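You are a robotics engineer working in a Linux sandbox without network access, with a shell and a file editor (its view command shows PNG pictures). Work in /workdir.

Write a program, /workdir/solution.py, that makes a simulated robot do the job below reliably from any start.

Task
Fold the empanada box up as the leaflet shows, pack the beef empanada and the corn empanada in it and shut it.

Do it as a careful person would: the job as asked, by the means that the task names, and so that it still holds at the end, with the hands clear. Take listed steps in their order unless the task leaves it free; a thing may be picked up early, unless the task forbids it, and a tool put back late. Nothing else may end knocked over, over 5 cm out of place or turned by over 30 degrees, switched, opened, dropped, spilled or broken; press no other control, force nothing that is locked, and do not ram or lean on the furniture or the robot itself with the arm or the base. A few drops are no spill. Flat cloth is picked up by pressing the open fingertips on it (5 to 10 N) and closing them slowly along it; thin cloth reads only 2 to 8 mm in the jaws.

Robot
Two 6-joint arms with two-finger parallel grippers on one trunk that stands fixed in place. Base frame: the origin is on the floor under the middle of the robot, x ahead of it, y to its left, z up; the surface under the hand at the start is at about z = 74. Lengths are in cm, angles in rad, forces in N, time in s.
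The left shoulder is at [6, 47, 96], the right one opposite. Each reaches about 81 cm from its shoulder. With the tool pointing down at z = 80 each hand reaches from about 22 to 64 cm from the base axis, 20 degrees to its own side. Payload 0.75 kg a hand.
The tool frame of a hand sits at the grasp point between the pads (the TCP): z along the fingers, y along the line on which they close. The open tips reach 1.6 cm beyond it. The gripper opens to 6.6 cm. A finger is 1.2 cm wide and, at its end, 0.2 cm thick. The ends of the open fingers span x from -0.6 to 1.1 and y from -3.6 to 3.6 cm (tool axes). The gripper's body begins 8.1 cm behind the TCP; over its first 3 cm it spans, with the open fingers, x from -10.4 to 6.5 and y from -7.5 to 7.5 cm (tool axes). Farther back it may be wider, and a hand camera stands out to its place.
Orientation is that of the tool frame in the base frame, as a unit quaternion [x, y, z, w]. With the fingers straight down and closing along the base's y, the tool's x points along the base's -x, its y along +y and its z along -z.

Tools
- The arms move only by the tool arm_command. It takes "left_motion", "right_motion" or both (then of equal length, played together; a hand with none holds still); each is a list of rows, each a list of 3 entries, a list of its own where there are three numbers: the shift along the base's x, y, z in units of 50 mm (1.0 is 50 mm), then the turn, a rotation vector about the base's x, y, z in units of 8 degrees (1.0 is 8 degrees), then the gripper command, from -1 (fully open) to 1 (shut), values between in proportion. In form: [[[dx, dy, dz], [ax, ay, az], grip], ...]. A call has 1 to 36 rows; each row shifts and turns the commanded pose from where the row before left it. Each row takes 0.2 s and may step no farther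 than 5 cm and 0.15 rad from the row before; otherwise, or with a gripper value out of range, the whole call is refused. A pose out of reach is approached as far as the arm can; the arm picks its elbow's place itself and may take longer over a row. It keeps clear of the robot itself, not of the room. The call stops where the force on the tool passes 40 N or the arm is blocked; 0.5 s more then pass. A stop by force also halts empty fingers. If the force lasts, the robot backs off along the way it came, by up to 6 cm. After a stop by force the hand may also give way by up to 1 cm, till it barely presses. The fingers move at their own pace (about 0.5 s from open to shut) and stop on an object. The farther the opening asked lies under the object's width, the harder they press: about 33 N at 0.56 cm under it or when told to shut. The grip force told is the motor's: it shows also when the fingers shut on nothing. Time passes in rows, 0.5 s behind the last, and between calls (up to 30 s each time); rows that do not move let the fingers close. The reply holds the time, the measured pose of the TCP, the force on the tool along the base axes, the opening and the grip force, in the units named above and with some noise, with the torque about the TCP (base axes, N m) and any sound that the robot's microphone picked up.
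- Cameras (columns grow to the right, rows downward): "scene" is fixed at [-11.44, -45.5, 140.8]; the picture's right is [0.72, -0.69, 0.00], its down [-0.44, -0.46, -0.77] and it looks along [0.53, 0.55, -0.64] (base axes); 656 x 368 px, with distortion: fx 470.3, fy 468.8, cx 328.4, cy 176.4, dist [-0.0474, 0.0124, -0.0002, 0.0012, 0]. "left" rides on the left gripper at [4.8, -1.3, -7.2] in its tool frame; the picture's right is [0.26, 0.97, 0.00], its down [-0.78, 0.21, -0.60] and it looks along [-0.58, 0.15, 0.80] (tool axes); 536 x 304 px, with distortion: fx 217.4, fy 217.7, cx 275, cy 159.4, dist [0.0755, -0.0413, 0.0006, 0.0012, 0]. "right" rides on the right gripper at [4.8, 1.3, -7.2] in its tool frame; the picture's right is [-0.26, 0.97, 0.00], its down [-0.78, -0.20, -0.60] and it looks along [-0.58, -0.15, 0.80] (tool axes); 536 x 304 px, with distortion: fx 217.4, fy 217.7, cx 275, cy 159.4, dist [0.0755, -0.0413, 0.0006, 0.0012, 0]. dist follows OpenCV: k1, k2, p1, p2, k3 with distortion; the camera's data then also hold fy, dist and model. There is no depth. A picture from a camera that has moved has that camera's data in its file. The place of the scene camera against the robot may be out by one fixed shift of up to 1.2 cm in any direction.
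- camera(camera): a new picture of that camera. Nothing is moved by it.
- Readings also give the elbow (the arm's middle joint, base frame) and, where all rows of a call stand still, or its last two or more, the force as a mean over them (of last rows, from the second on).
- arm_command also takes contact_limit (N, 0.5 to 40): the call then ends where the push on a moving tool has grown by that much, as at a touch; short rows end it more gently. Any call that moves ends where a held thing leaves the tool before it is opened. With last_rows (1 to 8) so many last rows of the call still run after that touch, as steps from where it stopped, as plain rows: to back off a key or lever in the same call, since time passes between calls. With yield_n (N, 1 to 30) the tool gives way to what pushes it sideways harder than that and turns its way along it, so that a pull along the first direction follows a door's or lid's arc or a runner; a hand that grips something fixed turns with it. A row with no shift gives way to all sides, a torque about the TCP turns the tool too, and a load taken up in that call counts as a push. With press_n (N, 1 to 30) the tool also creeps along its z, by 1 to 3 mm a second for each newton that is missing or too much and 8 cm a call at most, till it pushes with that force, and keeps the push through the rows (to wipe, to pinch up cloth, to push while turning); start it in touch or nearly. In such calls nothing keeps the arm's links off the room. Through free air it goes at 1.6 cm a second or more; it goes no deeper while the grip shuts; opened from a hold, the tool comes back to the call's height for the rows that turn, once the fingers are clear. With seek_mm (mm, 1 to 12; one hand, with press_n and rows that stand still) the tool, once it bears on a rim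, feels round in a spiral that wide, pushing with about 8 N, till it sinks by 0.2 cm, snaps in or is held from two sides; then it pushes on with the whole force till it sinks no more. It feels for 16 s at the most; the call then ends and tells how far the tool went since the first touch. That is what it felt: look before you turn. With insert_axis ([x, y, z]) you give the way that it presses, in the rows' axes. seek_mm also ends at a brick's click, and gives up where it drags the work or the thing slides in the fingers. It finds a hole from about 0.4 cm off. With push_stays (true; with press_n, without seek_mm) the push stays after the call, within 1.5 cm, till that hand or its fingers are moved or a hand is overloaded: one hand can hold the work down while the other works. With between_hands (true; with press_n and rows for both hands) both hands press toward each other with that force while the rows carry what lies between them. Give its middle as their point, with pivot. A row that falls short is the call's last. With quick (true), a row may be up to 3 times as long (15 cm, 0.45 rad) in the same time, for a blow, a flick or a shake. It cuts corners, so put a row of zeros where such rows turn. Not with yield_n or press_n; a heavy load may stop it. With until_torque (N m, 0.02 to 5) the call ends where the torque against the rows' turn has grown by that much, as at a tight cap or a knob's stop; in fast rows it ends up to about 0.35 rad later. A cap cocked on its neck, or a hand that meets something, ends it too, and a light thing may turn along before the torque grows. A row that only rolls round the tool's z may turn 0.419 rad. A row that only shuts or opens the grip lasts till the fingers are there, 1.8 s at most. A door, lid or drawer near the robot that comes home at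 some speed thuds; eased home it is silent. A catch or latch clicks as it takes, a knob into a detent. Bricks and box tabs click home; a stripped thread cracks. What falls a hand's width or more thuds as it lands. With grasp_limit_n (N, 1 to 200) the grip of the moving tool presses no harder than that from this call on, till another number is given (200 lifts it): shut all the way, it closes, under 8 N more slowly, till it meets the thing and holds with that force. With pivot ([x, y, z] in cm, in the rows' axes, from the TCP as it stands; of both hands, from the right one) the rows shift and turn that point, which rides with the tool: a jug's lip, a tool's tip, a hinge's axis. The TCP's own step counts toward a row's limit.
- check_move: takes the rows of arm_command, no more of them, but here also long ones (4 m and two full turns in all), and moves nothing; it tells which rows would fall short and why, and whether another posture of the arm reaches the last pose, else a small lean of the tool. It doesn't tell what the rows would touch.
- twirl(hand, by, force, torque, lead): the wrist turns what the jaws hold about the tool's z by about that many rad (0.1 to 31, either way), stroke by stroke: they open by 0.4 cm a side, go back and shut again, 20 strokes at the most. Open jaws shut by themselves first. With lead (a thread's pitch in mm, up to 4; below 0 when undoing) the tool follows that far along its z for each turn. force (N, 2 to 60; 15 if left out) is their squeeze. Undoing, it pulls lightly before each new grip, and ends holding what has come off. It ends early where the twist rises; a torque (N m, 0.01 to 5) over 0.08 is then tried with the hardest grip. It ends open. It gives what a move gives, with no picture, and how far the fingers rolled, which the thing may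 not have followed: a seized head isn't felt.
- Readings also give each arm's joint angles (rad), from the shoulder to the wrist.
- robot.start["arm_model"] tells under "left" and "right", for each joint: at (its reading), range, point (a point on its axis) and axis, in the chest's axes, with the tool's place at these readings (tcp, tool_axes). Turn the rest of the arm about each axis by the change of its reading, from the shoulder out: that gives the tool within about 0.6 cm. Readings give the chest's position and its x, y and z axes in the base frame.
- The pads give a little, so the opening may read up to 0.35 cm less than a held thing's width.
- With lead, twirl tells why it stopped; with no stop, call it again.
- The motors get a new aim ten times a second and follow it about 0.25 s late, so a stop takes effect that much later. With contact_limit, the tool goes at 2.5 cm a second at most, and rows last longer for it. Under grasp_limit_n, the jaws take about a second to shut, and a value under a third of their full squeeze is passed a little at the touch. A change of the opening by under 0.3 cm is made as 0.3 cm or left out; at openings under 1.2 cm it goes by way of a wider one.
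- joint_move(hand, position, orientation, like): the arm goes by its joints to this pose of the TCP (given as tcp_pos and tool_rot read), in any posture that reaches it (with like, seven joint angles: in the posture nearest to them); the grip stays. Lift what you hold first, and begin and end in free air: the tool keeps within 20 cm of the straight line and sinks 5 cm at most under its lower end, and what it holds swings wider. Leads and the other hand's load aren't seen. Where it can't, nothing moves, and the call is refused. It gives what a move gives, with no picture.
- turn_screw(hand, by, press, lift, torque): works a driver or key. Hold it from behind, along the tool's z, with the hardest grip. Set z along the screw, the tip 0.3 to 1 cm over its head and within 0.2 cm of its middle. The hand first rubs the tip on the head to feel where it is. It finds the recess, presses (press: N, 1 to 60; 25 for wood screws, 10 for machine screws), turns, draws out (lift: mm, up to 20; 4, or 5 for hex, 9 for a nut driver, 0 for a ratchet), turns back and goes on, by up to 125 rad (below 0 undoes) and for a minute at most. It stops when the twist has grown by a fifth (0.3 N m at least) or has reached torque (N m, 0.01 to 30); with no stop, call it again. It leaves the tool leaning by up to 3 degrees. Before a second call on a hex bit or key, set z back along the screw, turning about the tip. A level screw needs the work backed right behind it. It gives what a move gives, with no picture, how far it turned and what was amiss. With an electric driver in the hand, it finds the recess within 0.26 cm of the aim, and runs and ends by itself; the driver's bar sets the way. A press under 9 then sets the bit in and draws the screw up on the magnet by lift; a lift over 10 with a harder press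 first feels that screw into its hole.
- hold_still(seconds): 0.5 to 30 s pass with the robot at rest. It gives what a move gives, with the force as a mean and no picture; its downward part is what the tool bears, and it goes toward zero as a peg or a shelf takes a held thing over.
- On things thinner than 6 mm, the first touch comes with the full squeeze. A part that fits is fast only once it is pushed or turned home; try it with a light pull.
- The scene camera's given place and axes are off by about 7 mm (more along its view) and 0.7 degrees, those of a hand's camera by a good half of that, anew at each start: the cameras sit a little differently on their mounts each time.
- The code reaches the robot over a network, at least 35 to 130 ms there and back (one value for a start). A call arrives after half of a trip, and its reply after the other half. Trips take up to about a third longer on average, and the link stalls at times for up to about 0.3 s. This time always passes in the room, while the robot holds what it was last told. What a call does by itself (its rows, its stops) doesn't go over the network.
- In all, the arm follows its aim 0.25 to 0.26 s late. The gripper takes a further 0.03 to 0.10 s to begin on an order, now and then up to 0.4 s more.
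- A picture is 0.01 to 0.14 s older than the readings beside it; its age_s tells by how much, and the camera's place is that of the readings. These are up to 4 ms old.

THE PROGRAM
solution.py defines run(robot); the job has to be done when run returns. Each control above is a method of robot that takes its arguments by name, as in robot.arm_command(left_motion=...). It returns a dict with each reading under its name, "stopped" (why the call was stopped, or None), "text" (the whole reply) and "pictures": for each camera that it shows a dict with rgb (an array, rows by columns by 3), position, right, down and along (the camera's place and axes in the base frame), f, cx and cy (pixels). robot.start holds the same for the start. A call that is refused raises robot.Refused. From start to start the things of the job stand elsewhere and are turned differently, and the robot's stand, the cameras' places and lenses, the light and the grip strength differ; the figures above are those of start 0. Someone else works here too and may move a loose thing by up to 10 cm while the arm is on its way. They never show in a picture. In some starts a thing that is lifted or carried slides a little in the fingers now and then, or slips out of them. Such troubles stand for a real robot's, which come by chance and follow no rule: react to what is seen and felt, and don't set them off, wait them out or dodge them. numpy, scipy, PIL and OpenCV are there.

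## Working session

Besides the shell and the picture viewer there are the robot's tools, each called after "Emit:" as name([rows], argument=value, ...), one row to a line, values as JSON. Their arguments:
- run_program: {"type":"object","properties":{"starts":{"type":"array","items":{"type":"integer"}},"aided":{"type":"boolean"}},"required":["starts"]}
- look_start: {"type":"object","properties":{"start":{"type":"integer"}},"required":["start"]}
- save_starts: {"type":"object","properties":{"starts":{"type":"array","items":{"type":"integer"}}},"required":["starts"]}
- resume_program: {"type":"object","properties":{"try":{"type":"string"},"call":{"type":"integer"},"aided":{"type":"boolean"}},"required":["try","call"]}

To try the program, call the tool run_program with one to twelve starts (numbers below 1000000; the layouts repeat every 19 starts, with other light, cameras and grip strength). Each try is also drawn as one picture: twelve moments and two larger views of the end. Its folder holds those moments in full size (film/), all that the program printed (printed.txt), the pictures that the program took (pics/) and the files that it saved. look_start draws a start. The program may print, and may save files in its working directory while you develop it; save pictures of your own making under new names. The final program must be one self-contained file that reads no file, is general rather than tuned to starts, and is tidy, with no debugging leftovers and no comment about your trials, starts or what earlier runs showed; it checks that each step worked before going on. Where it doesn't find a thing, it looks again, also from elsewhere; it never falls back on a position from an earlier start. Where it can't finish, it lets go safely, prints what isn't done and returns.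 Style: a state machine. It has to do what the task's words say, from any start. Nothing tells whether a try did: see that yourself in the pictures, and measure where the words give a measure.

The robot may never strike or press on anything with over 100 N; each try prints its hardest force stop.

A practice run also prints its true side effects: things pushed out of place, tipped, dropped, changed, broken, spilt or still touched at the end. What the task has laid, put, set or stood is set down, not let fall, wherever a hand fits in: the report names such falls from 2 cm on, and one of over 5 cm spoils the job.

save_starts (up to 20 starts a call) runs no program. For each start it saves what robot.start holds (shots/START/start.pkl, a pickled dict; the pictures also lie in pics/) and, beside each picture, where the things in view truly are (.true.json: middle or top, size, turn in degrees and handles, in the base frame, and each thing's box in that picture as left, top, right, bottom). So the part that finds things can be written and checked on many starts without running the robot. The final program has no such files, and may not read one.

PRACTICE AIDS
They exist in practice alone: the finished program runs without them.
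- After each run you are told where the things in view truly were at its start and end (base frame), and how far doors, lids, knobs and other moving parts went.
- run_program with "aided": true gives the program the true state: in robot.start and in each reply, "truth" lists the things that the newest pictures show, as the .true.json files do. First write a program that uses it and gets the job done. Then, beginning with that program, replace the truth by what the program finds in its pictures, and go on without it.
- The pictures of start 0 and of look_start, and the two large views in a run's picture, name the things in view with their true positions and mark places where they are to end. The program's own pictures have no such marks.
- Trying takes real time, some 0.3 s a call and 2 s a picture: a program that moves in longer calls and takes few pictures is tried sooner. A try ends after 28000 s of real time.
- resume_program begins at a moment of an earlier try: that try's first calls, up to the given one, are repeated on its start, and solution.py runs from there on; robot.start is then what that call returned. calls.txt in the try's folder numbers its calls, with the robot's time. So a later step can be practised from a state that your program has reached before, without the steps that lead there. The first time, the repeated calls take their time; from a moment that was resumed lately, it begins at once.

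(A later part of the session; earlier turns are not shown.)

```bash
cd /workdir && cat src/f_steps.py
```

```text
# ---------------------------------------------------------------- folding

TRAY_FLAT = ('floor', 'front', 'top', 'inner', 'back')
CREASING = 20


def with_angle(angles, name, degrees):
    return np.where(np.arange(COUNT) == INDEX[name], rad(degrees), angles)


def with_stand(angles, back, slope):
    """The angles with the back wall at one angle and the lid at a slope against the table."""
    return with_angle(with_angle(angles, 'back', back), 'lid', slope - back)


def lying_flat(angles, names):
    """Those of these panels that lie on the table."""
    return [name for name in names if np.abs(angles[MOVED_BY[INDEX[name]]]).sum() < rad(6)]


class EdgeLift(Job):
    """Carries a flat panel's edge up on a leaning fingertip."""

    PUSH, CARRY, STRAIGHTEN = 9.0, 40, 0

    def __init__(self, name, width, places, leans, skews=(0, -30, 30)):
        i = INDEX[name]
        self.name, self.width, self.hinge, self.out, self.axis = name, width, HINGE[i], OUT[i], AXIS[i]
        self.ways = [(place, skew, side, lean) for place in places for skew in skews for side in (1, -1)
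                     for lean in leans]

    def like(self, way):
        return -abs(way[1]) / 150 - way[3] / 150

    def load(self, way, spots):
        return self.PUSH * np.abs((spots - self.hinge) @ self.axis - way[0])

    def tool(self, way):
        """The tool's axes, and the leading corner of its lower fingertip."""
        _, skew, side, lean = way
        out = turn_z(rad(skew)) @ self.out
        R = tool_axes(leaning(-out, lean), side * out)
        return R, finger(side) - 0.5 * EX * np.sign(np.round(R[:, 0] @ self.out, 3))

    def at(self, way, out, height):
        return self.hinge + way[0] * self.axis + out * self.out + (height - HALF) * UP

    def along(self, degrees):
        return np.cos(rad(degrees)) * self.out + np.sin(rad(degrees)) * UP

    def on(self, way, degrees, radius, under=0.0):
        return self.hinge + way[0] * self.axis + radius * self.along(degrees) - under * self.along(degrees + 90)

    def hover(self, way):
        R, pivot = self.tool(way)
        return self.at(way, self.width + 0.7, 4.0), R, pivot, OPEN

    def touch_down(self, rig, arm, way):
        """Set the fingertip on the table outside the edge; returns the height that it reads there."""
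        R, pivot = self.tool(way)
        landing = self.at(way, self.width + 0.6, 0)
        rig.play(rig.path(arm).to(landing + 0.7 * UP, R, pivot, OPEN).to(landing, push=-4 * UP, step=0.25).to(rows=1))
        return rig.on_box(arm.point(pivot))[2] * UP

    def lift_edge(self, rig, arm, holder, way):
        """Press on the edge and carry it up far enough to leave a lasting bend; returns the table's level."""
        level = self.touch_down(rig, arm, way)
        path = rig.path(arm).to(self.at(way, self.width, 0) + level, push=-self.PUSH * self.out - 2 * UP, rows=6)
        for height in np.concatenate([np.arange(1, 7) * 0.07, np.arange(0.7, rad(self.CARRY) * self.width, 0.35)]):
            degrees = deg(height / self.width)
            R = self.tool((*way[:3], way[3] - np.interp(degrees, (8, 30), (0, self.STRAIGHTEN))))[0]
            path.put(self.on(way, degrees, self.width, HALF) + level, R, push=-self.PUSH * self.along(degrees)
                     + min(self.PUSH / 4, 6 * height - 2) * self.along(degrees + 90))
        rig.play(path, rig.path(holder).to(rows=2).to(push=(self.PUSH - 5) * self.out - HOLD_FORCE * UP, rows=4))
        return level

    def let_down(self, rig, arm, holder, way):
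        rig.play(rig.path(arm).to(self.on(way, 0.6 * self.CARRY, self.width + 0.6), push=ZERO, rows=4)
                 .to(self.at(way, self.width + 0.9, 0.5), self.tool(way)[0], step=1.0),
                 rig.path(holder).to(push=-HOLD_FORCE * UP, rows=4))


class SideStart(EdgeLift):
    """Gets a side off the table: lifts the tip of one of its ears, grips that and pulls the side up by it."""

    PUSH, CARRY, RAISE = 7.0, 45, 42

    def __init__(self, ear, angles):
        super().__init__(ear, WIDTH[INDEX[ear]], (0,), (14, 26), (0,))
        self.side = PARENT[INDEX[ear]]
        self.outcome = {NAMES[self.side]: 11, ear: 9}
        self.prepare(holds_on(['floor'], standing_points(angles, with_angle(angles, NAMES[self.side], self.RAISE))))

    def load(self, way, spots):
        return np.maximum(super().load(way, spots), 60 - 12 * spots @ self.out)

    def grip(self, way, raised=0.0):
        """The fingertips' place and the tool's axes on the ear, with the side at this angle."""
        slope, swing = 90 - max(way[3], 33), turn(rad(raised) * AXIS[self.side])
        return (HINGE[self.side] + swing @ (self.on(way, slope, 2.6) - HINGE[self.side]),
                swing @ tool_axes(-self.along(slope), way[2] * self.out))

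    def keys(self, way):
        R, pivot = self.tool(way)
        grips = (self.grip(way, raised) for raised in (0, self.RAISE))
        return [(self.at(way, self.width + 1, 0) - R @ pivot, R, OPEN)] + [(p - R @ TIP, R, 3) for p, R in grips]

    def perform(self, rig, arm, holder, way):
        for attempt in range(4):
            if attempt or rig.belief.angle(self.name) < 12:
                self.lift_edge(rig, arm, holder, way)
                self.let_down(rig, arm, holder, way)
            point, R = self.grip(way)
            path = rig.path(arm).to(self.at(way, self.width + 0.9, 0.5), R, finger(way[2]))
            path.to(self.at(way, self.width - 0.9, 0.55), rows=3).to(point, pivot=TIP, gap=4.0, rows=3)
            rig.play(path.to(gap=0, rows=4).to(rows=2))
            if arm.holds_card():
                break
            rig.play(rig.path(arm).to(gap=OPEN, rows=2).to(*self.hover(way)))
        else:
            raise Trouble('the ear did not come up')
        path = rig.path(arm)
        for raised in (*np.linspace(5, self.RAISE, 7), self.RAISE, self.RAISE, 30, 22, 15):
            point, R = self.grip(way, raised)
            tangent = unit(np.cross(AXIS[self.side], point - HINGE[self.side]))
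            path.put(point, R, push=min(4.5, raised / 3) * tangent)
        rig.play(path)
        inward = -0.8 * np.sign(self.hinge[0]) * EX
        path = rig.path(arm).to(gap=3.0, push=ZERO, rows=3).by(-4.5 * R[:, 2])
        path.to(self.at(way, 2.8, 5) + inward, self.tool(way)[0], gap=0).to(self.at(way, 3.0, 1.6) + inward, step=1.2)
        rig.play(path.to(self.at(way, 3.7, 0.35) + inward, push=-7 * UP, rows=4).to(rows=2))
        rig.wait(CREASING / 2)
        rig.play(rig.path(arm).by(4 * UP, push=ZERO))


class Fold(EdgeLift):
    """Gets a finger under a side that has been started and folds it over, so that it springs back to upright."""

    OVER = 136

    def __init__(self, name, angles):
        super().__init__(name, WIDTH[INDEX[name]], (-5.7, 0, 5.7), (22,))
        self.outcome, self.watched = {name: 82}, [name]
        self.bent_end = np.sign(angles[INDEX['back ear' + name[-1]]] - angles[INDEX['front ear' + name[-1]]])
        self.prepare(holds_on(lying_flat(angles, ('floor', 'front', 'back', 'lid')),
                              standing_points(*(with_angle(angles, name, a) for a in (30, 90, self.OVER)))))

    def load(self, way, spots):
        y, pushed = spots[:, 1], self.at(way, 0, 0)[1]
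        tipping = np.select([y > 12.15, y > 7.65, y < -7.65], [12.15 - pushed, 7.65 - pushed, pushed + 7.65])
        pinning_ear = (y * self.bent_end > 1) & (y < 13)
        return np.max([0.7 * super().load(way, spots), 10 * tipping, 100 * pinning_ear], 0)

    def keys(self, way):
        R, pivot = self.tool(way)
        points = (self.at(way, self.width + 0.8, 0), self.on(way, 70, self.width + 2),
                  self.on(way, self.OVER, self.width - 1, 0.3))
        return [(point - R @ pivot, R, OPEN) for point in points]

    def perform(self, rig, arm, holder, way):
        level = self.touch_down(rig, arm, way)
        radius = self.width - 1.1

        def sweep(path, angles):
            for degrees in angles:
                path.put(self.on(way, degrees, radius + np.interp(degrees, (15, 60), (0.6, 0)), 0.2), path.R,
                         push=(2 + 8 * (degrees / 176)**2) * self.along(degrees + 90))
            return path

        path = rig.path(arm).to(self.at(way, self.width - 0.5, 0) + level, push=-3 * self.out - 1.5 * UP, rows=5)
        rig.play(sweep(path, [7, 12, *np.linspace(19, self.OVER, 14)]).to(rows=2))
        rig.wait(CREASING)
        path = sweep(rig.path(arm), np.linspace(self.OVER - 10, 100, 4))
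        rig.play(path.to(self.on(way, 65, radius + 0.5, 0.3), push=ZERO, rows=3).by(4 * UP))


class Twist(Job):
    """Grips a panel that stands free and twists it round its crease.

    The fingertips go to `spot` of the flat blank; they point along `down`, slanted toward the crease.
    The closing jaws themselves bend the panel as far as FROM.
    """

    FROM, LOOSE = 0, 3.0

    def __init__(self, name, angles, spot, down, slants, holds):
        self.name, self.angles, self.spot, self.down = name, angles, vec(*spot, HALF), down
        self.outcome, self.watched = {name: 0.59 * self.OVER}, [name]
        self.now = max(deg(angles[INDEX[name]]), self.FROM)
        self.sweep = (self.now, (self.now + self.OVER) / 2, 0.6 * self.OVER, self.OVER)
        self.ways = [(slant, side) for slant in slants for side in (1, -1)]
        self.prepare(holds_on(lying_flat(angles, holds), standing_points(*map(self.state, self.sweep))))

    def state(self, degrees):
        return with_angle(self.angles, self.name, degrees)

    def like(self, way):
        return -abs(way[0] - self.ways[0][0]) / 100

    def load(self, way, spots):
        return 2 * norm(spots - self.grip(way, 90)[0], axis=1)

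    def grip(self, way, degrees):
        """The fingertips' place and the tool's axes with the panel at this angle."""
        (slant, side), i = way, INDEX[self.name]
        R, t = panel_frames(self.state(degrees))
        fingers = np.cos(rad(slant)) * self.down - np.sin(rad(slant)) * OUT[i]
        return R[i] @ self.spot + t[i], R[i] @ tool_axes(fingers, side * UP)

    def hover(self, way):
        point, R = self.grip(way, self.now)
        return point - 5 * R[:, 2], R, TIP, OPEN

    def keys(self, way):
        grips = [self.hover(way)[:2], *(self.grip(way, a) for a in self.sweep), self.leave(way)]
        return [(point - R @ TIP, R, 3) for point, R in grips]

    def leave(self, way):
        point, R = self.grip(way, 0.6 * self.OVER)
        return point - 5 * R[:, 2], R

    def perform(self, rig, arm, holder, way):
        def turning(start, end):
            path = rig.path(arm)
            for degrees in np.linspace(start, end, 2 + int(abs(end - start) / 7))[1:]:
                path.put(*self.grip(way, degrees))
            return path

        point, R = self.grip(way, self.now)
        rig.play(rig.path(arm).to(point - 3.5 * R[:, 2], R, TIP).to(point, step=1.2).to(gap=0, rows=5).to(rows=2))
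        if not arm.holds_card():
            raise Trouble(f'the {self.name} is not in the fingers')
        rig.play(turning(self.now, self.OVER), holding=True)
        rig.wait(CREASING)
        rig.play(turning(self.OVER, 0.6 * self.OVER).to(gap=self.LOOSE, rows=4).to(*self.leave(way), step=1.5))


class Ear(Twist):
    """Folds an ear of a standing side in: a front one to spring against its wall, a back one to stand square."""

    def __init__(self, name, angles):
        self.OVER, high, out = (122, 1.9, 2.9) if 'front' in name else (150, 2.7, 3.7)
        i, side = INDEX[name], PARENT[INDEX[name]]
        spot = HINGE[side] + HINGE[i, 1] * EY + high * OUT[side] + out * OUT[i]
        super().__init__(name, with_angle(angles, NAMES[side], 87), spot[:2], -OUT[side], (0, 15, -15),
                         TRAY_FLAT + ('lid',))


class WingTwist(Twist):
    """Bends a wing of the raised lid."""

    FROM, OVER = 32, 128

    def __init__(self, name, angles):
        super().__init__(name, angles, (9.2 * OUT[INDEX[name], 0], 22.3), -EY, (45, 33, 57), ('floor',))
        self.watched.append('lid')


class FlapTwist(Job):
    """Grips the flap of the raised lid, bends it, and draws the back wall up by it.

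    A stop is the back wall's angle, the lid's slope and the flap's angle; the hand rests at every other one.
    """

    STOPS = ((0, 25, 65), (0, 14, 100), (0, 50, 35), (70, 80, 22), (40, 76, 28))

    name, outcome, watched = 'flap', {'back': 24, 'lid': 39, 'flap': 34}, ('back', 'lid')

    def __init__(self, angles):
        self.angles = angles
        back, lid, flap = deg(angles[[INDEX['back'], INDEX['lid'], INDEX['flap']]])
        self.stops = vec((back, back + lid, min(max(flap, 25), 45)), *self.STOPS)
        self.ways = [(slant, side) for slant in (0, 18, -18) for side in (1, -1)]
        self.prepare(holds_on(['floor'], standing_points(*map(self.state, self.stops))))

    def state(self, stop):
        return with_angle(with_stand(self.angles, *stop[:2]), 'flap', stop[2])

    def like(self, way):
        return -abs(way[0]) / 100

    def load(self, way, spots):
        return 2 * norm(spots - self.grip(way, self.STOPS[1])[0], axis=1)

    def grip(self, way, stop, off=0.0):
        R, t = (part[INDEX['flap']] for part in panel_frames(self.state(stop)))
        tool = R @ tool_axes(turn_z(rad(way[0])) @ -EY, way[1] * UP)
        return R @ vec(0, 27.8, HALF) + t - off * tool[:, 2], tool, TIP

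    def hover(self, way):
        return *self.grip(way, self.stops[0], 5), OPEN

    def keys(self, way):
        grips = [self.hover(way)[:3], *(self.grip(way, stop) for stop in self.stops), self.grip(way, self.stops[-1], 3.6)]
        return [(point - R @ pivot, R, 3) for point, R, pivot in grips]

    def perform(self, rig, arm, holder, way):
        rig.play(rig.path(arm).to(*self.grip(way, self.stops[0]), step=1.2).to(gap=0, rows=5).to(rows=2))
        if not arm.holds_card():
            raise Trouble('the flap is not in the fingers')
        for number, (start, end) in enumerate(zip(self.stops, self.stops[1:])):
            path = rig.path(arm)
            for stop in np.linspace(start, end, 2 + int(np.abs(end - start).max() / 6))[1:]:
                path.to(*self.grip(way, stop))
            rig.play(path, holding=True)
            if number % 2:
                rig.wait(CREASING / 2)
        rig.play(rig.path(arm).to(gap=OPEN, rows=4).to(*self.grip(way, self.stops[-1], 3.6), step=1.5))


class WingPinch(Job):
    """Folds a bent wing right over and pinches it flat on the lid, so that it springs back past upright.

    A stop tells where the fingertip behind the lid goes: how far inside the crease, how far behind the lid and how
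    far up along it; then the tool's roll round the crease, the jaws' gap, and by how much the lid is raised.
    """

    ENTER = ((1.8, 1.2, 9.5, 30, OPEN, 0), (2.0, 1.0, 0, 30, OPEN, 0), (2.0, 1.0, 0, 30, OPEN, 6))
    CLOSE = ((3.0, 0.55, 0, 46, 5.9, 6), (3.0, 0.45, 0, 37, 4.9, 6), (3.0, 0.35, 0, 27, 4.1, 6),
             (3.0, 0.2, 0, 15, 3.2, 6), (3.0, 0.1, 0, 4, 2.2, 6), (3.0, 0.1, 0, 0, 0, 6))
    LEAVE = ((3.0, 0.1, 0, 0, 5.0, 0), (3.0, 0.1, 10, 0, 5.0, 0))

    def __init__(self, name, angles):
        self.name, self.angles, self.ways = name, angles, (1, -1)
        self.outcome, self.watched = {name: 102}, (name, 'lid')
        self.prepare(holds_on(['floor'], standing_points(angles, self.raised(6))))

    def raised(self, degrees):
        return with_angle(self.angles, 'lid', deg(self.angles[INDEX['lid']]) + degrees)

    def load(self, way, spots):
        return 2 * norm(spots - self.pose(way, self.CLOSE[-1])[0], axis=1)

    def pose(self, side, stop):
        (inside, behind, higher, roll, gap, raised), i = stop, INDEX[self.name]
        R, t = (part[INDEX['lid']] for part in panel_frames(self.raised(raised)))
        point = vec(HINGE[i, 0], 21.9 + higher, -behind) - inside * OUT[i]
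        gap = gap * (gap > 2)
        return R @ point + t, R @ turn(-rad(roll) * AXIS[i]) @ tool_axes(-EY, side * UP), finger(-side, gap), gap

    def hover(self, way):
        return self.pose(way, self.ENTER[0])

    def keys(self, way):
        return tool_keys(self.pose(way, stop) for stop in self.ENTER + self.CLOSE + self.LEAVE)

    def follow(self, rig, arm, way, stops):
        path = rig.path(arm)
        for start, end in zip(stops, stops[1:]):
            for stop in np.linspace(start, end, 5)[1:]:
                path.to(*self.pose(way, stop), step=1.2)
        return path

    def perform(self, rig, arm, holder, way):
        rig.play(self.follow(rig, arm, way, self.ENTER))
        rig.play(self.follow(rig, arm, way, self.ENTER[-1:] + self.CLOSE))
        rig.wait(3)
        rig.play(self.follow(rig, arm, way, self.CLOSE[-1:] + self.LEAVE))


class Backing:
    """Shut fingers that stand against the front wall."""

    LEAN, spot, entry, gap, force = 40, vec(0, -8.0, 2.2), vec(0, -2, 3), 0, 0

    def __init__(self, roll):
        self.lean, self.R = 20 * (roll % 180 > 0), tool_axes(leaning(EY, self.LEAN), EX) @ turn_z(rad(roll))
        self.pivot = self.pose(self.R, 0, 0, self.LEAN)[2]
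        self.keys = tool_keys(self.pose(self.R, *stop) for stop in ((*self.spot[1:], self.LEAN), Shut.READY, Shut.TUCKED))

    @classmethod
    def pose(cls, R, y, z, lean):
        R = turn(rad(lean - cls.LEAN) * EX) @ R
        return vec(0, y, z), R, TIP + np.sign(R[1]) * (np.abs(R[1]) > 0.2) * (0.5, 0.2, 0), 0


class Shut(Job):
    """One hand strokes the lid over from behind; the other backs the front wall and then tucks the flap in.

    The stroke begins low, so that the back wall is up before the wings pass the ears. It is made by the upper
    finger, and ends with the lower one behind the back wall. Stops are a fingertip's y and z and the tool's lean.
    """

    name, ways, home = 'shutting', (1, -1), vec(35, 9, 0)
    outcome, watched = {'back': 88, 'lid': 94, 'flap': 86}, ('lid', 'back')
    STROKE = ((23.0, 12.0, 38), (14.0, 11.0, 36), (12.0, 5.0, 33), (10.6, 4.9, 33), (8.6, 5.5, 33), (6.8, 6.0, 33),
              (4.5, 6.2, 33), (2.4, 6.0, 33))
    GIVING, LOWER, HOME = (2.1, 6.6, 35), (1.8, 5.5, 25), (1.4, 4.7, 15)
    READY, TUCKED = (-10.8, 5.3, 24), (-6.0, 5.3, 24)

    def __init__(self):
        self.prepare([Backing(roll) for roll in (0, 180, 45, -45, 90, -90)])

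    def load(self, way, spots):
        return np.zeros(len(spots))

    def behind(self, side, y, z, lean):
        return vec(0, y, z), tool_axes(leaning(-EY, lean), side * UP), finger(side, OPEN + 0.4), OPEN

    def hover(self, way):
        return self.behind(way, *self.STROKE[0])

    def keys(self, way):
        return tool_keys(self.behind(way, *stop) for stop in (*self.STROKE, self.LOWER, self.HOME))

    def perform(self, rig, arm, holder, way):
        path = rig.path(arm)
        for stop in self.STROKE[1:]:
            path.to(*self.behind(way, *stop), step=0.5)
        rig.play(path)
        ready, tucked = (Backing.pose(rig.path(holder).R, *stop) for stop in (self.READY, self.TUCKED))
        rig.play(rig.path(holder).by(-3 * EY).to(*ready, step=1.0))
        rig.play(rig.path(holder).to(*tucked, push=3 * EY, rows=14),
                 rig.path(arm).to(rows=3).to(*self.behind(way, *self.GIVING), push=-2 * EY, rows=9))
        rig.play(rig.path(arm).to(*self.behind(way, *self.LOWER), push=-2 * EY - 4 * UP, step=0.25))
        rig.play(rig.path(holder).to(*ready, push=ZERO, step=0.4), rig.path(arm).to(push=-4 * UP, rows=3))
        rig.play(rig.path(arm).to(*self.behind(way, *self.HOME), step=0.25))
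        rig.wait(CREASING)
        rig.play(rig.path(arm).by(vec(0, 2, 4.5), push=ZERO, rows=8))


class LidLift(EdgeLift):
    """Lifts the lid by the flap's edge and creases it, so that it stands up."""

    PUSH, CARRY, OVER = 5.0, 32, 110
    outcome, watched = {'lid': 50, 'flap': 32}, ('lid', 'back', 'flap')

    def __init__(self, angles):
        super().__init__('lid', 17.88, (-3.5, 0, 3.5), (22,), (0,))
        self.prepare(holds_on(['floor'], standing_points(angles, with_angle(angles, 'lid', self.OVER))))

    def under(self, way, degrees):
        radius, lean = np.interp(degrees, (self.CARRY, 55, self.OVER), (self.width, 16.2, 15.6)), np.interp(degrees, (self.CARRY, 55), (22, 40))
        return (self.on(way, degrees, radius, HALF), *self.tool((*way[:3], lean)))

    def keys(self, way):
        stops = [(self.at(way, self.width + 1, 0), *self.tool(way))] + [self.under(way, a) for a in (32, 75, self.OVER)]
        return [(point - R @ pivot, R, OPEN) for point, R, pivot in stops]

    def perform(self, rig, arm, holder, way):
        self.lift_edge(rig, arm, holder, way)
        path = rig.path(arm)
        for degrees in (36, 40, 45, 50, 55):
            path.to(*self.under(way, degrees), push=-np.interp(degrees, (32, 55), (4, 0)) * self.along(degrees))
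        rig.play(path, rig.path(holder).to(push=-HOLD_FORCE * UP, rows=4))
        path = rig.path(arm)
        for degrees in np.linspace(60, self.OVER, 11):
            path.to(*self.under(way, degrees))
        rig.play(path)
        rig.wait(CREASING)
        path = rig.path(arm)
        for degrees in np.linspace(self.OVER - 5, 36, 16):
            path.to(self.on(way, degrees, 15.8, HALF))
        rig.play(path.to(rows=3).by(-6 * path.R[:, 2]))


class FrontRoll(EdgeLift):
    """Creases the wall's top, raises the front wall, curls the inner wall over the ears and pinches it home."""

    PUSH, CARRY, STRAIGHTEN = 7.0, 62, 24
    LATCHED = {'front': 89, 'top': 82, 'inner': 97, 'side+': 89, 'side-': 89, 'front ear+': 90, 'front ear-': 90}
    SPRUNG = {'front': 48, 'top': 55, 'inner': 55}
    watched = ('front', 'top', 'inner')
    # the outer fingertip's way: how far inside the front crease and how high, the tool's lean, the jaws' gap
    RISE = ((-6.2, 0.3, 38, OPEN), (-3.8, 0.4, 38, OPEN), (-3.3, 1.9, 38, OPEN), (-2.0, 3.1, 40, OPEN),
            (-0.3, 3.6, 44, OPEN))
    CURL = ((-0.3, 3.6, 44, 4.2), (-0.3, 3.2, 25, 4.0), (-0.3, 2.2, 12, 4.0), (-0.3, 0.5, -3, 4.0), (-0.3, 0.5, -3, 2.6))

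    def __init__(self, angles):
        super().__init__('top', 5.02, (0,), (22,), (0,))
        self.prepare(holds_from_behind(standing_points(angles)))

    def load(self, way, spots):
        return np.maximum(super().load(way, spots), 10 + 14 * spots[:, 1])

    def stop(self, way, inside, height, lean, gap):
        return (vec(0, HINGE[INDEX['front'], 1] + inside, height),
                tool_axes(leaning(EY, lean), way[2] * self.out), finger(way[2], gap), gap)

    def grip(self, way, raised):
        """The fingertips' place and the tool's axes on the inner wall, with the front wall at this angle."""
        corner = HINGE[INDEX['front']] + WIDTH[INDEX['front']] * self.along(raised)
        return corner + 2.8 * self.along(98), tool_axes(-self.along(98), way[2] * self.out)

    def keys(self, way):
        R, pivot = self.tool(way)
        stops = [(self.at(way, self.width + 1, 0), R, pivot, OPEN), (*self.grip(way, 42), TIP, OPEN)]
        stops += [self.stop(way, *stop) for stop in (self.RISE[0], self.RISE[-1], self.CURL[-1])]
        return [(point - R @ pivot, R, gap) for point, R, pivot, gap in stops]

    def crease_top(self, rig, arm, holder, way):
        level = self.lift_edge(rig, arm, holder, way)
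        path = rig.path(arm).to(self.at(way, 0.8, 3.4) + level, push=-4 * self.out, step=0.5)
        rig.play(path.to(self.at(way, -1.8, 3.2) + level, step=0.5).to(rows=1),
                 rig.path(holder).to(push=-HOLD_FORCE * UP, rows=4))
        rig.wait(CREASING)
        path = rig.path(arm).to(self.at(way, 0.6, 3.2) + level, push=ZERO, step=1.0)
        rig.play(path.to(*self.grip(way, 3), TIP, 4.0, rows=3).to(gap=0, rows=4).to(rows=2))
        if not arm.holds_card():
            raise Trouble('the inner wall is not in the fingers')
        path = rig.path(arm)
        for raised in (8, 14, 20, 27, 34, 42, 42, 42, 42, 34, 25):
            path.put(*self.grip(way, raised), push=3 * UP)
        rig.play(path)
        rig.play(rig.path(arm).to(gap=OPEN, push=ZERO, rows=4))
        return level

    def perform(self, rig, arm, holder, way):
        level, clicks = self.crease_top(rig, arm, holder, way), rig.clicks
        point, R, pivot, gap = self.stop(way, *self.RISE[0])
        path = rig.path(arm).to(point + vec(0, -1, 3), R, pivot).to(point + level, step=1.0)
        for stops in [[stop] for stop in self.RISE[1:] + self.CURL]:
            for stop in stops:
                point, R, pivot, gap = self.stop(way, *stop)
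                push = 3 * unit(np.cross(self.axis, point - HINGE[INDEX['front']])) * (stop in self.RISE)
                path.to(point + level, R, pivot, gap, push, step=0.7, rows=3)
            rig.play(path)
            path = rig.path(arm)
        rig.play(rig.path(arm).to(self.stop(way, 0.35, 0.5, 0, 0)[0] + level, self.stop(way, 0, 0, 0, 0)[1], TIP, 0, rows=3).to(rows=4))
        rig.play(rig.path(arm).to(gap=3.0, push=ZERO, rows=4).by(6 * UP))
        self.outcome = self.LATCHED if rig.clicks > clicks else self.SPRUNG
```

```bash
cd /workdir && cat src/h_move.py src/i_pack.py src/d_room.py
```

```text
# ---------------------------------------------------------------- moving the box about

CENTROID = vec([[0, 6.4, 0]])
TRUNK_RADIUS, DRAG_FORCE = 17.0, 20.0


class Handle:
    """A way to take the box along: pressing on a flat panel, or gripping a standing side."""

    def __init__(self, hand, point, R, pivot, pressed, cost):
        self.hand, self.point, self.R, self.pivot, self.pressed, self.cost = hand, point, R, pivot, pressed, cost

    def clear_of(self, standing):
        balls = hand_balls(self.point + np.outer((0, 5), UP) - self.R @ self.pivot, self.R, OPEN)[:, BODY]
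        return (cKDTree(standing).query(balls)[0] - RADII[BODY]).min() > 1

    def usable(self, rig, poses):
        """At which box poses the arm reaches this handle and keeps clear of the room."""
        p = placed(poses, (self.point - self.R @ self.pivot)[None])[:, 0]
        R = turn_z(poses[:, 2]) @ self.R
        good = joint_margin(rig.belief.joints(self.hand, p, R, sag=False)) > 0.07
        balls = hand_balls(p[good], R[good], OPEN if self.pressed else 3.0)
        good[good] = ((rig.room.clearance(balls) - RADII).min(1) > 1.2) & (rig.room.inside_table(p[good]) > 4)
        return good


def handles(angles):
    found = []
    for name in ('side+', 'side-'):
        if abs(deg(angles[INDEX[name]]) - 90) < 40:
            found += [Handle(hand, vec(HINGE[INDEX[name], 0], y, 1.8), tool_axes(leaning(EY, lean), side * EX), TIP,
                             False, abs(lean) / 3 + (hand == 'right') * 3)
                      for hand in SIGN for y in (3.5, -3.5) for lean in (0, 25, -25) for side in (1, -1)]
    standing = standing_points(angles)
    if found:
        return [handle for handle in found if handle.clear_of(standing)]
    holds = holds_on(lying_flat(angles, ('floor', 'back', 'lid', 'front', 'side+', 'side-')), standing)
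    return [Handle('left', hold.spot, hold.R, hold.pivot, True, hold.lean / 3 + norm(hold.spot - CENTROID) / 2)
            for hold in holds[::7] if 0 < hold.lean < 30]


class Chart:
    """A grid of box poses round the present one, and which of them are free."""

    def __init__(self, rig, turning):
        self.rig, here = rig, rig.belief.pose
        poses = pose_grid(here, (30, 40, 3.7 * turning), (1.5, 2.0, rad(10)))
        poses = poses[np.abs(poses[:, 0, 0, 0] - 40) < 19][:, np.abs(poses[0, :, 0, 1] - 16) < 31]
        self.shape, self.poses = poses.shape[:3], poses.reshape(-1, 3)
        self.start = norm(self.poses - here, axis=1).argmin()
        card = card_points(rig.belief.angles)[0][:len(EDGE_POINT[::2]):3]
        points = placed(self.poses, card)
        self.room = np.min([rig.room.flat_clearance(points[:, card[:, 2] < 4]).min(1),
                            rig.room.clearance(points[:, card[:, 2] > 3]).min(1, initial=99),
                            norm(points[..., :2], axis=-1).min(1) - TRUNK_RADIUS,
                            rig.room.inside_table(placed(self.poses, CENTROID))[:, 0] - 4], 0)
        self.free = self.room > min(1.2, self.room[self.start] - 0.1)
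        index = np.arange(len(self.poses)).reshape(self.shape)
        links = [(index[tuple(slice(max(0, -k), n - max(0, k)) for k, n in zip(step, self.shape))].ravel(),
                  index[tuple(slice(max(0, k), n - max(0, -k)) for k, n in zip(step, self.shape))].ravel())
                 for step in np.argwhere(np.ones((3, 3, 3)))[:13] - 1]
        self.a, self.b = np.concatenate(links, 1)
        self.length = (norm((self.poses[self.a] - self.poses[self.b]) * [1, 1, 12], axis=1)
                       * (1 + 0.5 * np.clip(4 - self.room[self.a], 0, 4)))

    def costs(self, handle):
        """How far it is to each pose by this handle, and from which pose each is reached."""
        usable = self.free.copy()
        usable[usable] = handle.usable(self.rig, self.poses[usable])
        both = usable[self.a] & usable[self.b]
        graph = coo_matrix((self.length[both], (self.a[both], self.b[both])), (len(usable),) * 2)
        return dijkstra(graph, directed=False, indices=self.start, return_predecessors=True)


def plan_move(rig, suits, least, home):
    """A handle and a route to a pose that `suits` (a scoring function) better than `least`; None if there is none."""
    here = rig.belief.pose
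    ways = [handle for handle in handles(rig.belief.angles) if handle.usable(rig, here[None])[0]]
    if not ways:
        return None
    ways = sorted(ways, key=lambda handle: handle.cost)[:14]
    chart = Chart(rig, not ways[0].pressed)
    costs, parents = (np.array(part) for part in zip(*(chart.costs(handle) for handle in ways)))
    costs += vec([handle.cost for handle in ways])[:, None]
    away = chart.poses - home
    price = (costs.min(0) / 500 + norm(away[:, :2], axis=1) / 100 + np.abs(wrap(away[:, 2])) / 5
             + np.clip(3 - chart.room, 0, 3) / 10)
    best, value = None, -np.inf
    for k in np.argsort(price)[:min(2500, np.isfinite(price).sum())]:
        if 1 - price[k] <= value:
            break
        score = suits(chart.poses[k], max(least, value + price[k]))
        if score > least and score - price[k] > value:
            best, value = k, score - price[k]
    if best is None or best == chart.start:
        return None
    way, route = costs[:, best].argmin(), [best]
    while route[-1] != chart.start:
        route.append(parents[way, route[-1]])
    return ways[way], chart.poses[route[::-1]]


def move_box(rig, handle, route):
    arm, high = rig.arms[handle.hand], 3.5 if handle.pressed else 5.5
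    rig.approach(arm, handle.point + high * UP, handle.R, handle.pivot, OPEN)
    check_box(rig, arm)
    if handle.pressed:
        rig.play(rig.path(arm).to(handle.point + 0.6 * UP).to(handle.point, push=-DRAG_FORCE * UP, rows=3))
    else:
        rig.play(rig.path(arm).to(handle.point + 4 * UP, gap=4.0).to(handle.point, step=1.2).to(gap=0, rows=3))
        if not arm.holds_card():
            raise Trouble('the side is not in the fingers')
    route = route + np.linspace(1, 0, len(route))[:, None] * (rig.belief.pose - route[0])
    for _ in range(2):
        route[1:-1] = (route[:-2] + 2 * route[1:-1] + route[2:]) / 4
    path = Path(arm)
    for before, pose in zip(route, route[1:]):
        origin, axes = on_table(pose)
        push = handle.pressed * DRAG_FORCE * (0.22 * unit((pose - before) * [1, 1, 0]) - UP)
        path.to(origin + axes @ handle.point, axes @ handle.R, push=push, step=1.4)
    path.to(push=-0.7 * handle.pressed * DRAG_FORCE * UP, rows=3)
    rig.play(path, holding=not handle.pressed)
    rig.belief.expect_box(*route[-1], 1.0, 0.05)
    path = rig.path(arm) if handle.pressed else rig.path(arm).to(gap=3.0, rows=3)
    rig.play(path.by(high * UP, push=ZERO, rows=3).to(gap=OPEN))


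# ---------------------------------------------------------------- packing

PASTRY_HALF, PASTRY_WAIST = vec(4.7, 2.2), 1.1
BOARD_TOP, FLOOR_TOP = 0.8, 2 * HALF
PASTRY_GRIP, CARRY_HEIGHT = 4.0, 6.6


def in_tray(rig, pose):
    return beyond_rectangle(pose, rig.belief.pose, vec(8.0, 7.5)) < 0


def support(rig, pose):
    """How high above the table a thing rests there."""
    if in_tray(rig, pose):
        return FLOOR_TOP
    return BOARD_TOP * (rig.room.board is not None and beyond_rectangle(pose, rig.room.board, BOARD_HALF) < 0)


def find_pastries(rig, view):
    """Poses (x, y, yaw) of the empanadas that a view shows, the browner one, which is the beef, first."""
    R, eye = rig.belief.camera(view)
    found = []
    for contour in cv2.findContours(view.pastry, cv2.RETR_EXTERNAL, cv2.CHAIN_APPROX_NONE)[0]:
        rays, height = view.rays(contour[:, 0], R), BOARD_TOP
        if len(rays) < 30 or rays[:, 2].max() > -0.2:
            continue
        for _ in range(2):
            rim = (eye + rays * (TABLE + height + PASTRY_WAIST - eye[2]) / rays[:, 2:])[:, :2]
            moments = cv2.moments(cv2.convexHull(rim.astype(np.float32)))
            yaw = 0.5 * np.arctan2(2 * moments['mu11'], moments['mu20'] - moments['mu02'])
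            axes = turn_z(yaw)[:2, :2]
            low, high = (rim @ axes).min(0), (rim @ axes).max(0)
            pose = vec(*axes @ (low + high) / 2, yaw)
            height = support(rig, pose)
        if (np.abs(high - low - 2 * PASTRY_HALF) < (2.4, 1.7)).all() and rig.room.inside_table(pose) > 0:
            inside = cv2.drawContours(np.zeros_like(view.pastry), [contour], 0, 1, -1) > 0
            found.append((np.median(view.pink[inside]), pose))
    return [pose for _, pose in sorted(found, key=lambda pair: -pair[0])]


def well_packed(rig, pose):
    """Whether an empanada lies in the tray clear of where the wings and the flap come down."""
    x, y, _ = rig.on_box(placed(pose, vec([[4.5, 0, 0], [-4.5, 0, 0], [0, 2.1, 0], [0, -2.1, 0]]))).T
    return np.abs(x).max() < 6.8 and y.min() > -5.8 and y.max() < 7.2


class Pack:
    """The right hand takes an empanada by its flanks and sets it down in one half of the tray.

    A way is the tool's lean along the empanada and across it, its side, and the empanada's place and turn in the tray.
    """

    name, home, watched = 'empanada', Shut.home, None
    BESIDE, BEHIND = 3.2, 0.6

    def __init__(self, rig, pastry, halves):
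        self.pastry, self.height = pastry, support(rig, pastry)
        ways = [(lean, roll, side, half, end) for lean in (0, 12, -12, 22, -22, 32, -32) for roll in (0, 8, -8, 15, -15)
                for side in (1, -1) for half in halves for end in (1, -1) if half * end * roll <= 0]
        picks, places = (Poses([tool_keys([(*pose(way, lift), TIP, OPEN) for lift in (0, 6)]) for way in ways])
                         for pose in (self.grip, self.place))
        origin, axes = self.frame()
        q = rig.belief.joints('right', origin + picks.p @ axes.T, axes @ picks.R, sag=False)
        balls, card = origin + picks.balls @ axes.T, cKDTree(standing_points(rig.belief.angles))
        body = np.minimum(rig.clearance(balls[:, :, BODY]), card.query(places.balls[:, :, BODY])[0]) - RADII[BODY]
        fingers = card.query(rig.on_box(balls))[0] - RADII
        self.ease = np.min([(joint_margin(q).min(1) + 0.01) / 0.07, body.min((1, 2)) / 2, fingers.min((1, 2)) + 0.7], 0)
        self.ways, self.places = ways, places
        self.liking = -vec([abs(way[0]) / 300 + abs(way[1]) / 30 for way in ways])

    def grip(self, way, lift=0.0):
        """The fingertips' place and the tool's axes in the empanada's own frame."""
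        lean, roll = rad(way[:2])
        return ((0.3 + 0.5 * abs(np.sin(lean)) + 2.1 * abs(np.sin(roll)) + lift) * UP,
                turn(roll * EX) @ tool_axes(leaning(EX, way[0]), way[2] * EY))

    def place(self, way, lift=0.0):
        point, R = self.grip(way, lift)
        return point + vec(way[3] * self.BESIDE, self.BEHIND, FLOOR_TOP), turn_z(way[4] * np.pi / 2) @ R

    def stance(self, rig, pose, least=0.0):
        """The best (score, hand, way, no hold) with the box at `pose`; None if all score under `least`."""
        ways = np.flatnonzero(self.ease > least)
        if len(ways) == 0 or abs(wrap(pose[2])) > rad(65):
            return None
        score = np.minimum(np.minimum(self.ease[ways], 1), self.places.comfort(rig, 'right', pose, among=ways))
        best = np.where(score > least, score + self.liking[ways], -np.inf).argmax()
        return (score[best], 'right', self.ways[ways[best]], None) if score[best] > least else None

    def frame(self):
        origin, axes = on_table(self.pastry)
        return origin + self.height * UP, axes

    def take(self, rig, arm, way):
        """Look at the empanada from just above, and grip it gently."""
        (origin, axes), (point, R) = self.frame(), self.grip(way)
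        rig.travel(arm, origin + axes @ (point - R @ (TIP + vec(-2, 0, 9))), axes @ R)
        seen = [pose for pose in find_pastries(rig, rig.view(arm.hand)) if norm((pose - self.pastry)[:2]) < 3]
        if not seen or abs(wrap(2 * (seen[0][2] - self.pastry[2]))) > 0.8:
            raise Moved('the empanada is not where it was')
        self.pastry = vec(*seen[0][:2], self.pastry[2] + wrap(2 * (seen[0][2] - self.pastry[2])) / 2)
        path = Path(arm, *self.frame()).to(*self.grip(way, 5), TIP)
        rig.play(path.to(*self.grip(way, abs(way[1]) / 45), step=0.8))
        rig.squeeze = PASTRY_GRIP
        rig.play(Path(arm, *self.frame()).to(*self.grip(way), gap=0, rows=3).to(rows=7))
        self.check_hold(arm)
        rig.play(Path(arm, *self.frame()).to(*self.grip(way, CARRY_HEIGHT - self.height), step=0.8), holding=True)

    @staticmethod
    def check_hold(arm):
        if not 2.5 < arm.opening < 5.8:
            raise Trouble('the empanada is not in the fingers')

    def swing(self, rig, arm, way, frame, point, R):
        """Carry the empanada to a pose in a frame, its underside all the way just higher than the walls."""
        goal = rig.belief.joints(arm.hand, frame[0] + frame[1] @ (point - R @ TIP), frame[1] @ R)
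        point, R = self.grip(way)
        underside, path = (ring(PASTRY_HALF, 2) - point) @ R + TIP, Path(arm)
        for q in np.linspace(arm.aim_q, goal, 3 + int(np.abs((goal - arm.aim_q) * [28, 28, 22, 12, 12, 10]).max()))[1:]:
            p, R = rig.belief.tool(arm.hand, q)
            path.put(p + R @ TIP + (TABLE + CARRY_HEIGHT - (p + underside @ R.T)[:, 2].min()) * UP, R)
        rig.play(path.to(rows=2), holding=True)
        self.check_hold(arm)

    def set_down(self, rig, arm, way, frame, pose):
        path = Path(arm, *frame).to(*pose(way, 6)).to(*pose(way, 0.8), step=0.8)
        rig.play(path.to(*pose(way, -0.1), step=0.3).to(rows=2), holding=True)
        rig.play(Path(arm).to(gap=min(arm.opening + 1.2, OPEN), rows=4))
        rig.play(Path(arm, *frame).to(*pose(way, 7), step=1.0).to(gap=OPEN))
        rig.squeeze = FULL_SQUEEZE

    def run(self, rig, hand, way, hold):
        arm = rig.arms[hand]
        park(rig, rig.arms[OTHER[hand]])
        self.take(rig, arm, way)
        try:
            self.swing(rig, arm, way, on_table(rig.belief.pose), *self.place(way, CARRY_HEIGHT - FLOOR_TOP))
            check_box(rig, arm)
        except Trouble:
            self.check_hold(arm)
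            self.swing(rig, arm, way, self.frame(), *self.grip(way, CARRY_HEIGHT - self.height))
            self.set_down(rig, arm, way, self.frame(), self.grip)
            raise
        self.set_down(rig, arm, way, on_table(rig.belief.pose), self.place)


# ---------------------------------------------------------------- keeping clear

PLATE_FRONT, PLATE_TOP = 18.0, 83.5
BOARD_HALF, BOARD_LOADED = vec(7.5, 10.5), 3.5
LEAFLET_HALF, LEAFLET_DEEP, LEAFLET_HIGH = 21.0, 19.3, 26.5
FINGER_BALLS = vec([0.4, 0.2, 0.7, 0.8], [0.4, 0.6, -1.3, 1.4], [0.3, 1.3, -3.8, 2.2], [0.1, 2.0, -6.3, 2.6])
BODY_BALLS = vec([0, 5.2, -10, 2.6], [0, -5.2, -10, 2.6], [0, 0, -10, 3.0], [-4.5, 0, -13, 2.6], [-8, 0, -12, 3.2],
                 [4.2, 0, -9, 2.4], [0, 0, -14.5, 3.8], [0, 0, -19.5, 3.6])
FINGER_HULL = vec([-0.08, 0, 1.67], [0.91, 0, 1.67], [0.91, 0.2, 1.67], [-1.8, 0, -5.6], [2.35, 1.7, -3.2], [-1.8, 5, -5.6],
                  [1.6, 5, -4.4])
RADII = np.concatenate([FINGER_BALLS[:, 3].repeat(2), BODY_BALLS[:, 3]])
BODY = slice(2 * len(FINGER_BALLS), None)


def hand_balls(p, R, gap):
    """Centres of balls (RADII) that cover a hand, from the fingertips to the wrist."""
    sides = np.tile([1, -1], len(FINGER_BALLS))
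    local = np.concatenate([FINGER_BALLS[:, :3].repeat(2, 0), BODY_BALLS[:, :3]])
    local[:len(sides), 1] *= sides
    spread = np.concatenate([sides, np.zeros(len(BODY_BALLS))])[:, None] * EY / 2
    local = local + spread * np.asarray(gap)[..., None, None]
    return p[..., None, :] + local @ np.swapaxes(R, -1, -2)


def forearm_balls(hand, q):
    elbow, wrist = linkage(hand, q)[2][2:4]
    return wrist + np.outer([0.2, 0.4, 0.6, 0.8], elbow - wrist)


def apart(a, radii_a, b, radii_b):
    """The gap between each set of balls in `a` and each set in `b`."""
    gaps = [(cdist(a.reshape(-1, 3), balls) - radii_b).min(1).reshape(len(a), -1) - radii_a for balls in b]
    return np.min(gaps, 2).T


def beyond_rectangle(points, pose, half):
    """Level distance of points from a rectangle at pose (x, y, yaw); negative inside."""
    local = np.abs((points[..., :2] - pose[:2]) @ turn_z(pose[2])[:2, :2]) - half
    return norm(np.maximum(local, 0), axis=-1) + np.minimum(local.max(-1), 0)


def card_points(angles):
    """Points on the edges and across the faces of all panels, in the box frame, and their panels."""
    R, t = panel_frames(angles)
    middles = vec([[*outline.mean(0), HALF] for outline in OUTLINE])
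    rim, panel = EDGE_POINT[::2], EDGE_PANEL[::2]
    points = np.concatenate([rim, (rim + middles[panel])[::2] / 2, middles])
    panel = np.concatenate([panel, panel[::2], np.arange(COUNT)])
    return apply(R[panel], points) + t[panel], panel


def standing_points(*states):
    """Points of the panels that stand up from the table in any of these states."""
    points = np.concatenate([card_points(angles)[0] for angles in states])
    return np.concatenate([points[points[:, 2] > 0.9], [[0, 0, -99]]])


class Room:
    """The table top (a convex outline), the serving board and the leaflet's foot (x, y, yaw each)."""

    def __init__(self):
        self.table = self.board = self.leaflet = None

    def clearance(self, points):
        """Distance of points from the robot's plate, the loaded board and the leaning leaflet."""
        x, height = points[..., 0], points[..., 2] - TABLE
        gap = np.hypot(np.maximum(x - PLATE_FRONT, 0), np.maximum(points[..., 2] - PLATE_TOP, 0))
        if self.board is not None:
            gap = np.minimum(gap, np.hypot(np.maximum(beyond_rectangle(points, self.board, BOARD_HALF), 0),
                                           np.maximum(height - BOARD_LOADED, 0)))
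        if self.leaflet is not None:
            local = (points[..., :2] - self.leaflet[:2]) @ turn_z(self.leaflet[2])[:2, :2]
            slope = unit(vec(LEAFLET_DEEP, LEAFLET_HIGH))
            face = np.maximum(height * slope[0] - local[..., 0] * slope[1], height - LEAFLET_HIGH)
            gap = np.minimum(gap, np.hypot(np.maximum(face, 0), np.maximum(np.abs(local[..., 1]) - LEAFLET_HALF, 0)))
        return gap

    def flat_clearance(self, points):
        """Level distance of points on the table from the board and the leaflet."""
        gap = np.full(points.shape[:-1], 99.0)
        if self.board is not None:
            gap = beyond_rectangle(points, self.board, BOARD_HALF)
        if self.leaflet is not None:
            middle = self.leaflet + turn_z(self.leaflet[2]) @ EX * LEAFLET_DEEP / 2
            gap = np.minimum(gap, beyond_rectangle(points, middle, vec(LEAFLET_DEEP / 2, LEAFLET_HALF)))
        return gap

    def inside_table(self, points):
        return -beyond_outline(self.table, points[..., :2])

    def bare_table(self, eye, rays):
        """Which rays end on the bare table top."""
        points = eye + rays * (TABLE - eye[2]) / np.minimum(rays[:, 2:], -1e-3)
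        return (self.inside_table(points) > 0.5) & (self.flat_clearance(points) > 0.5)
```

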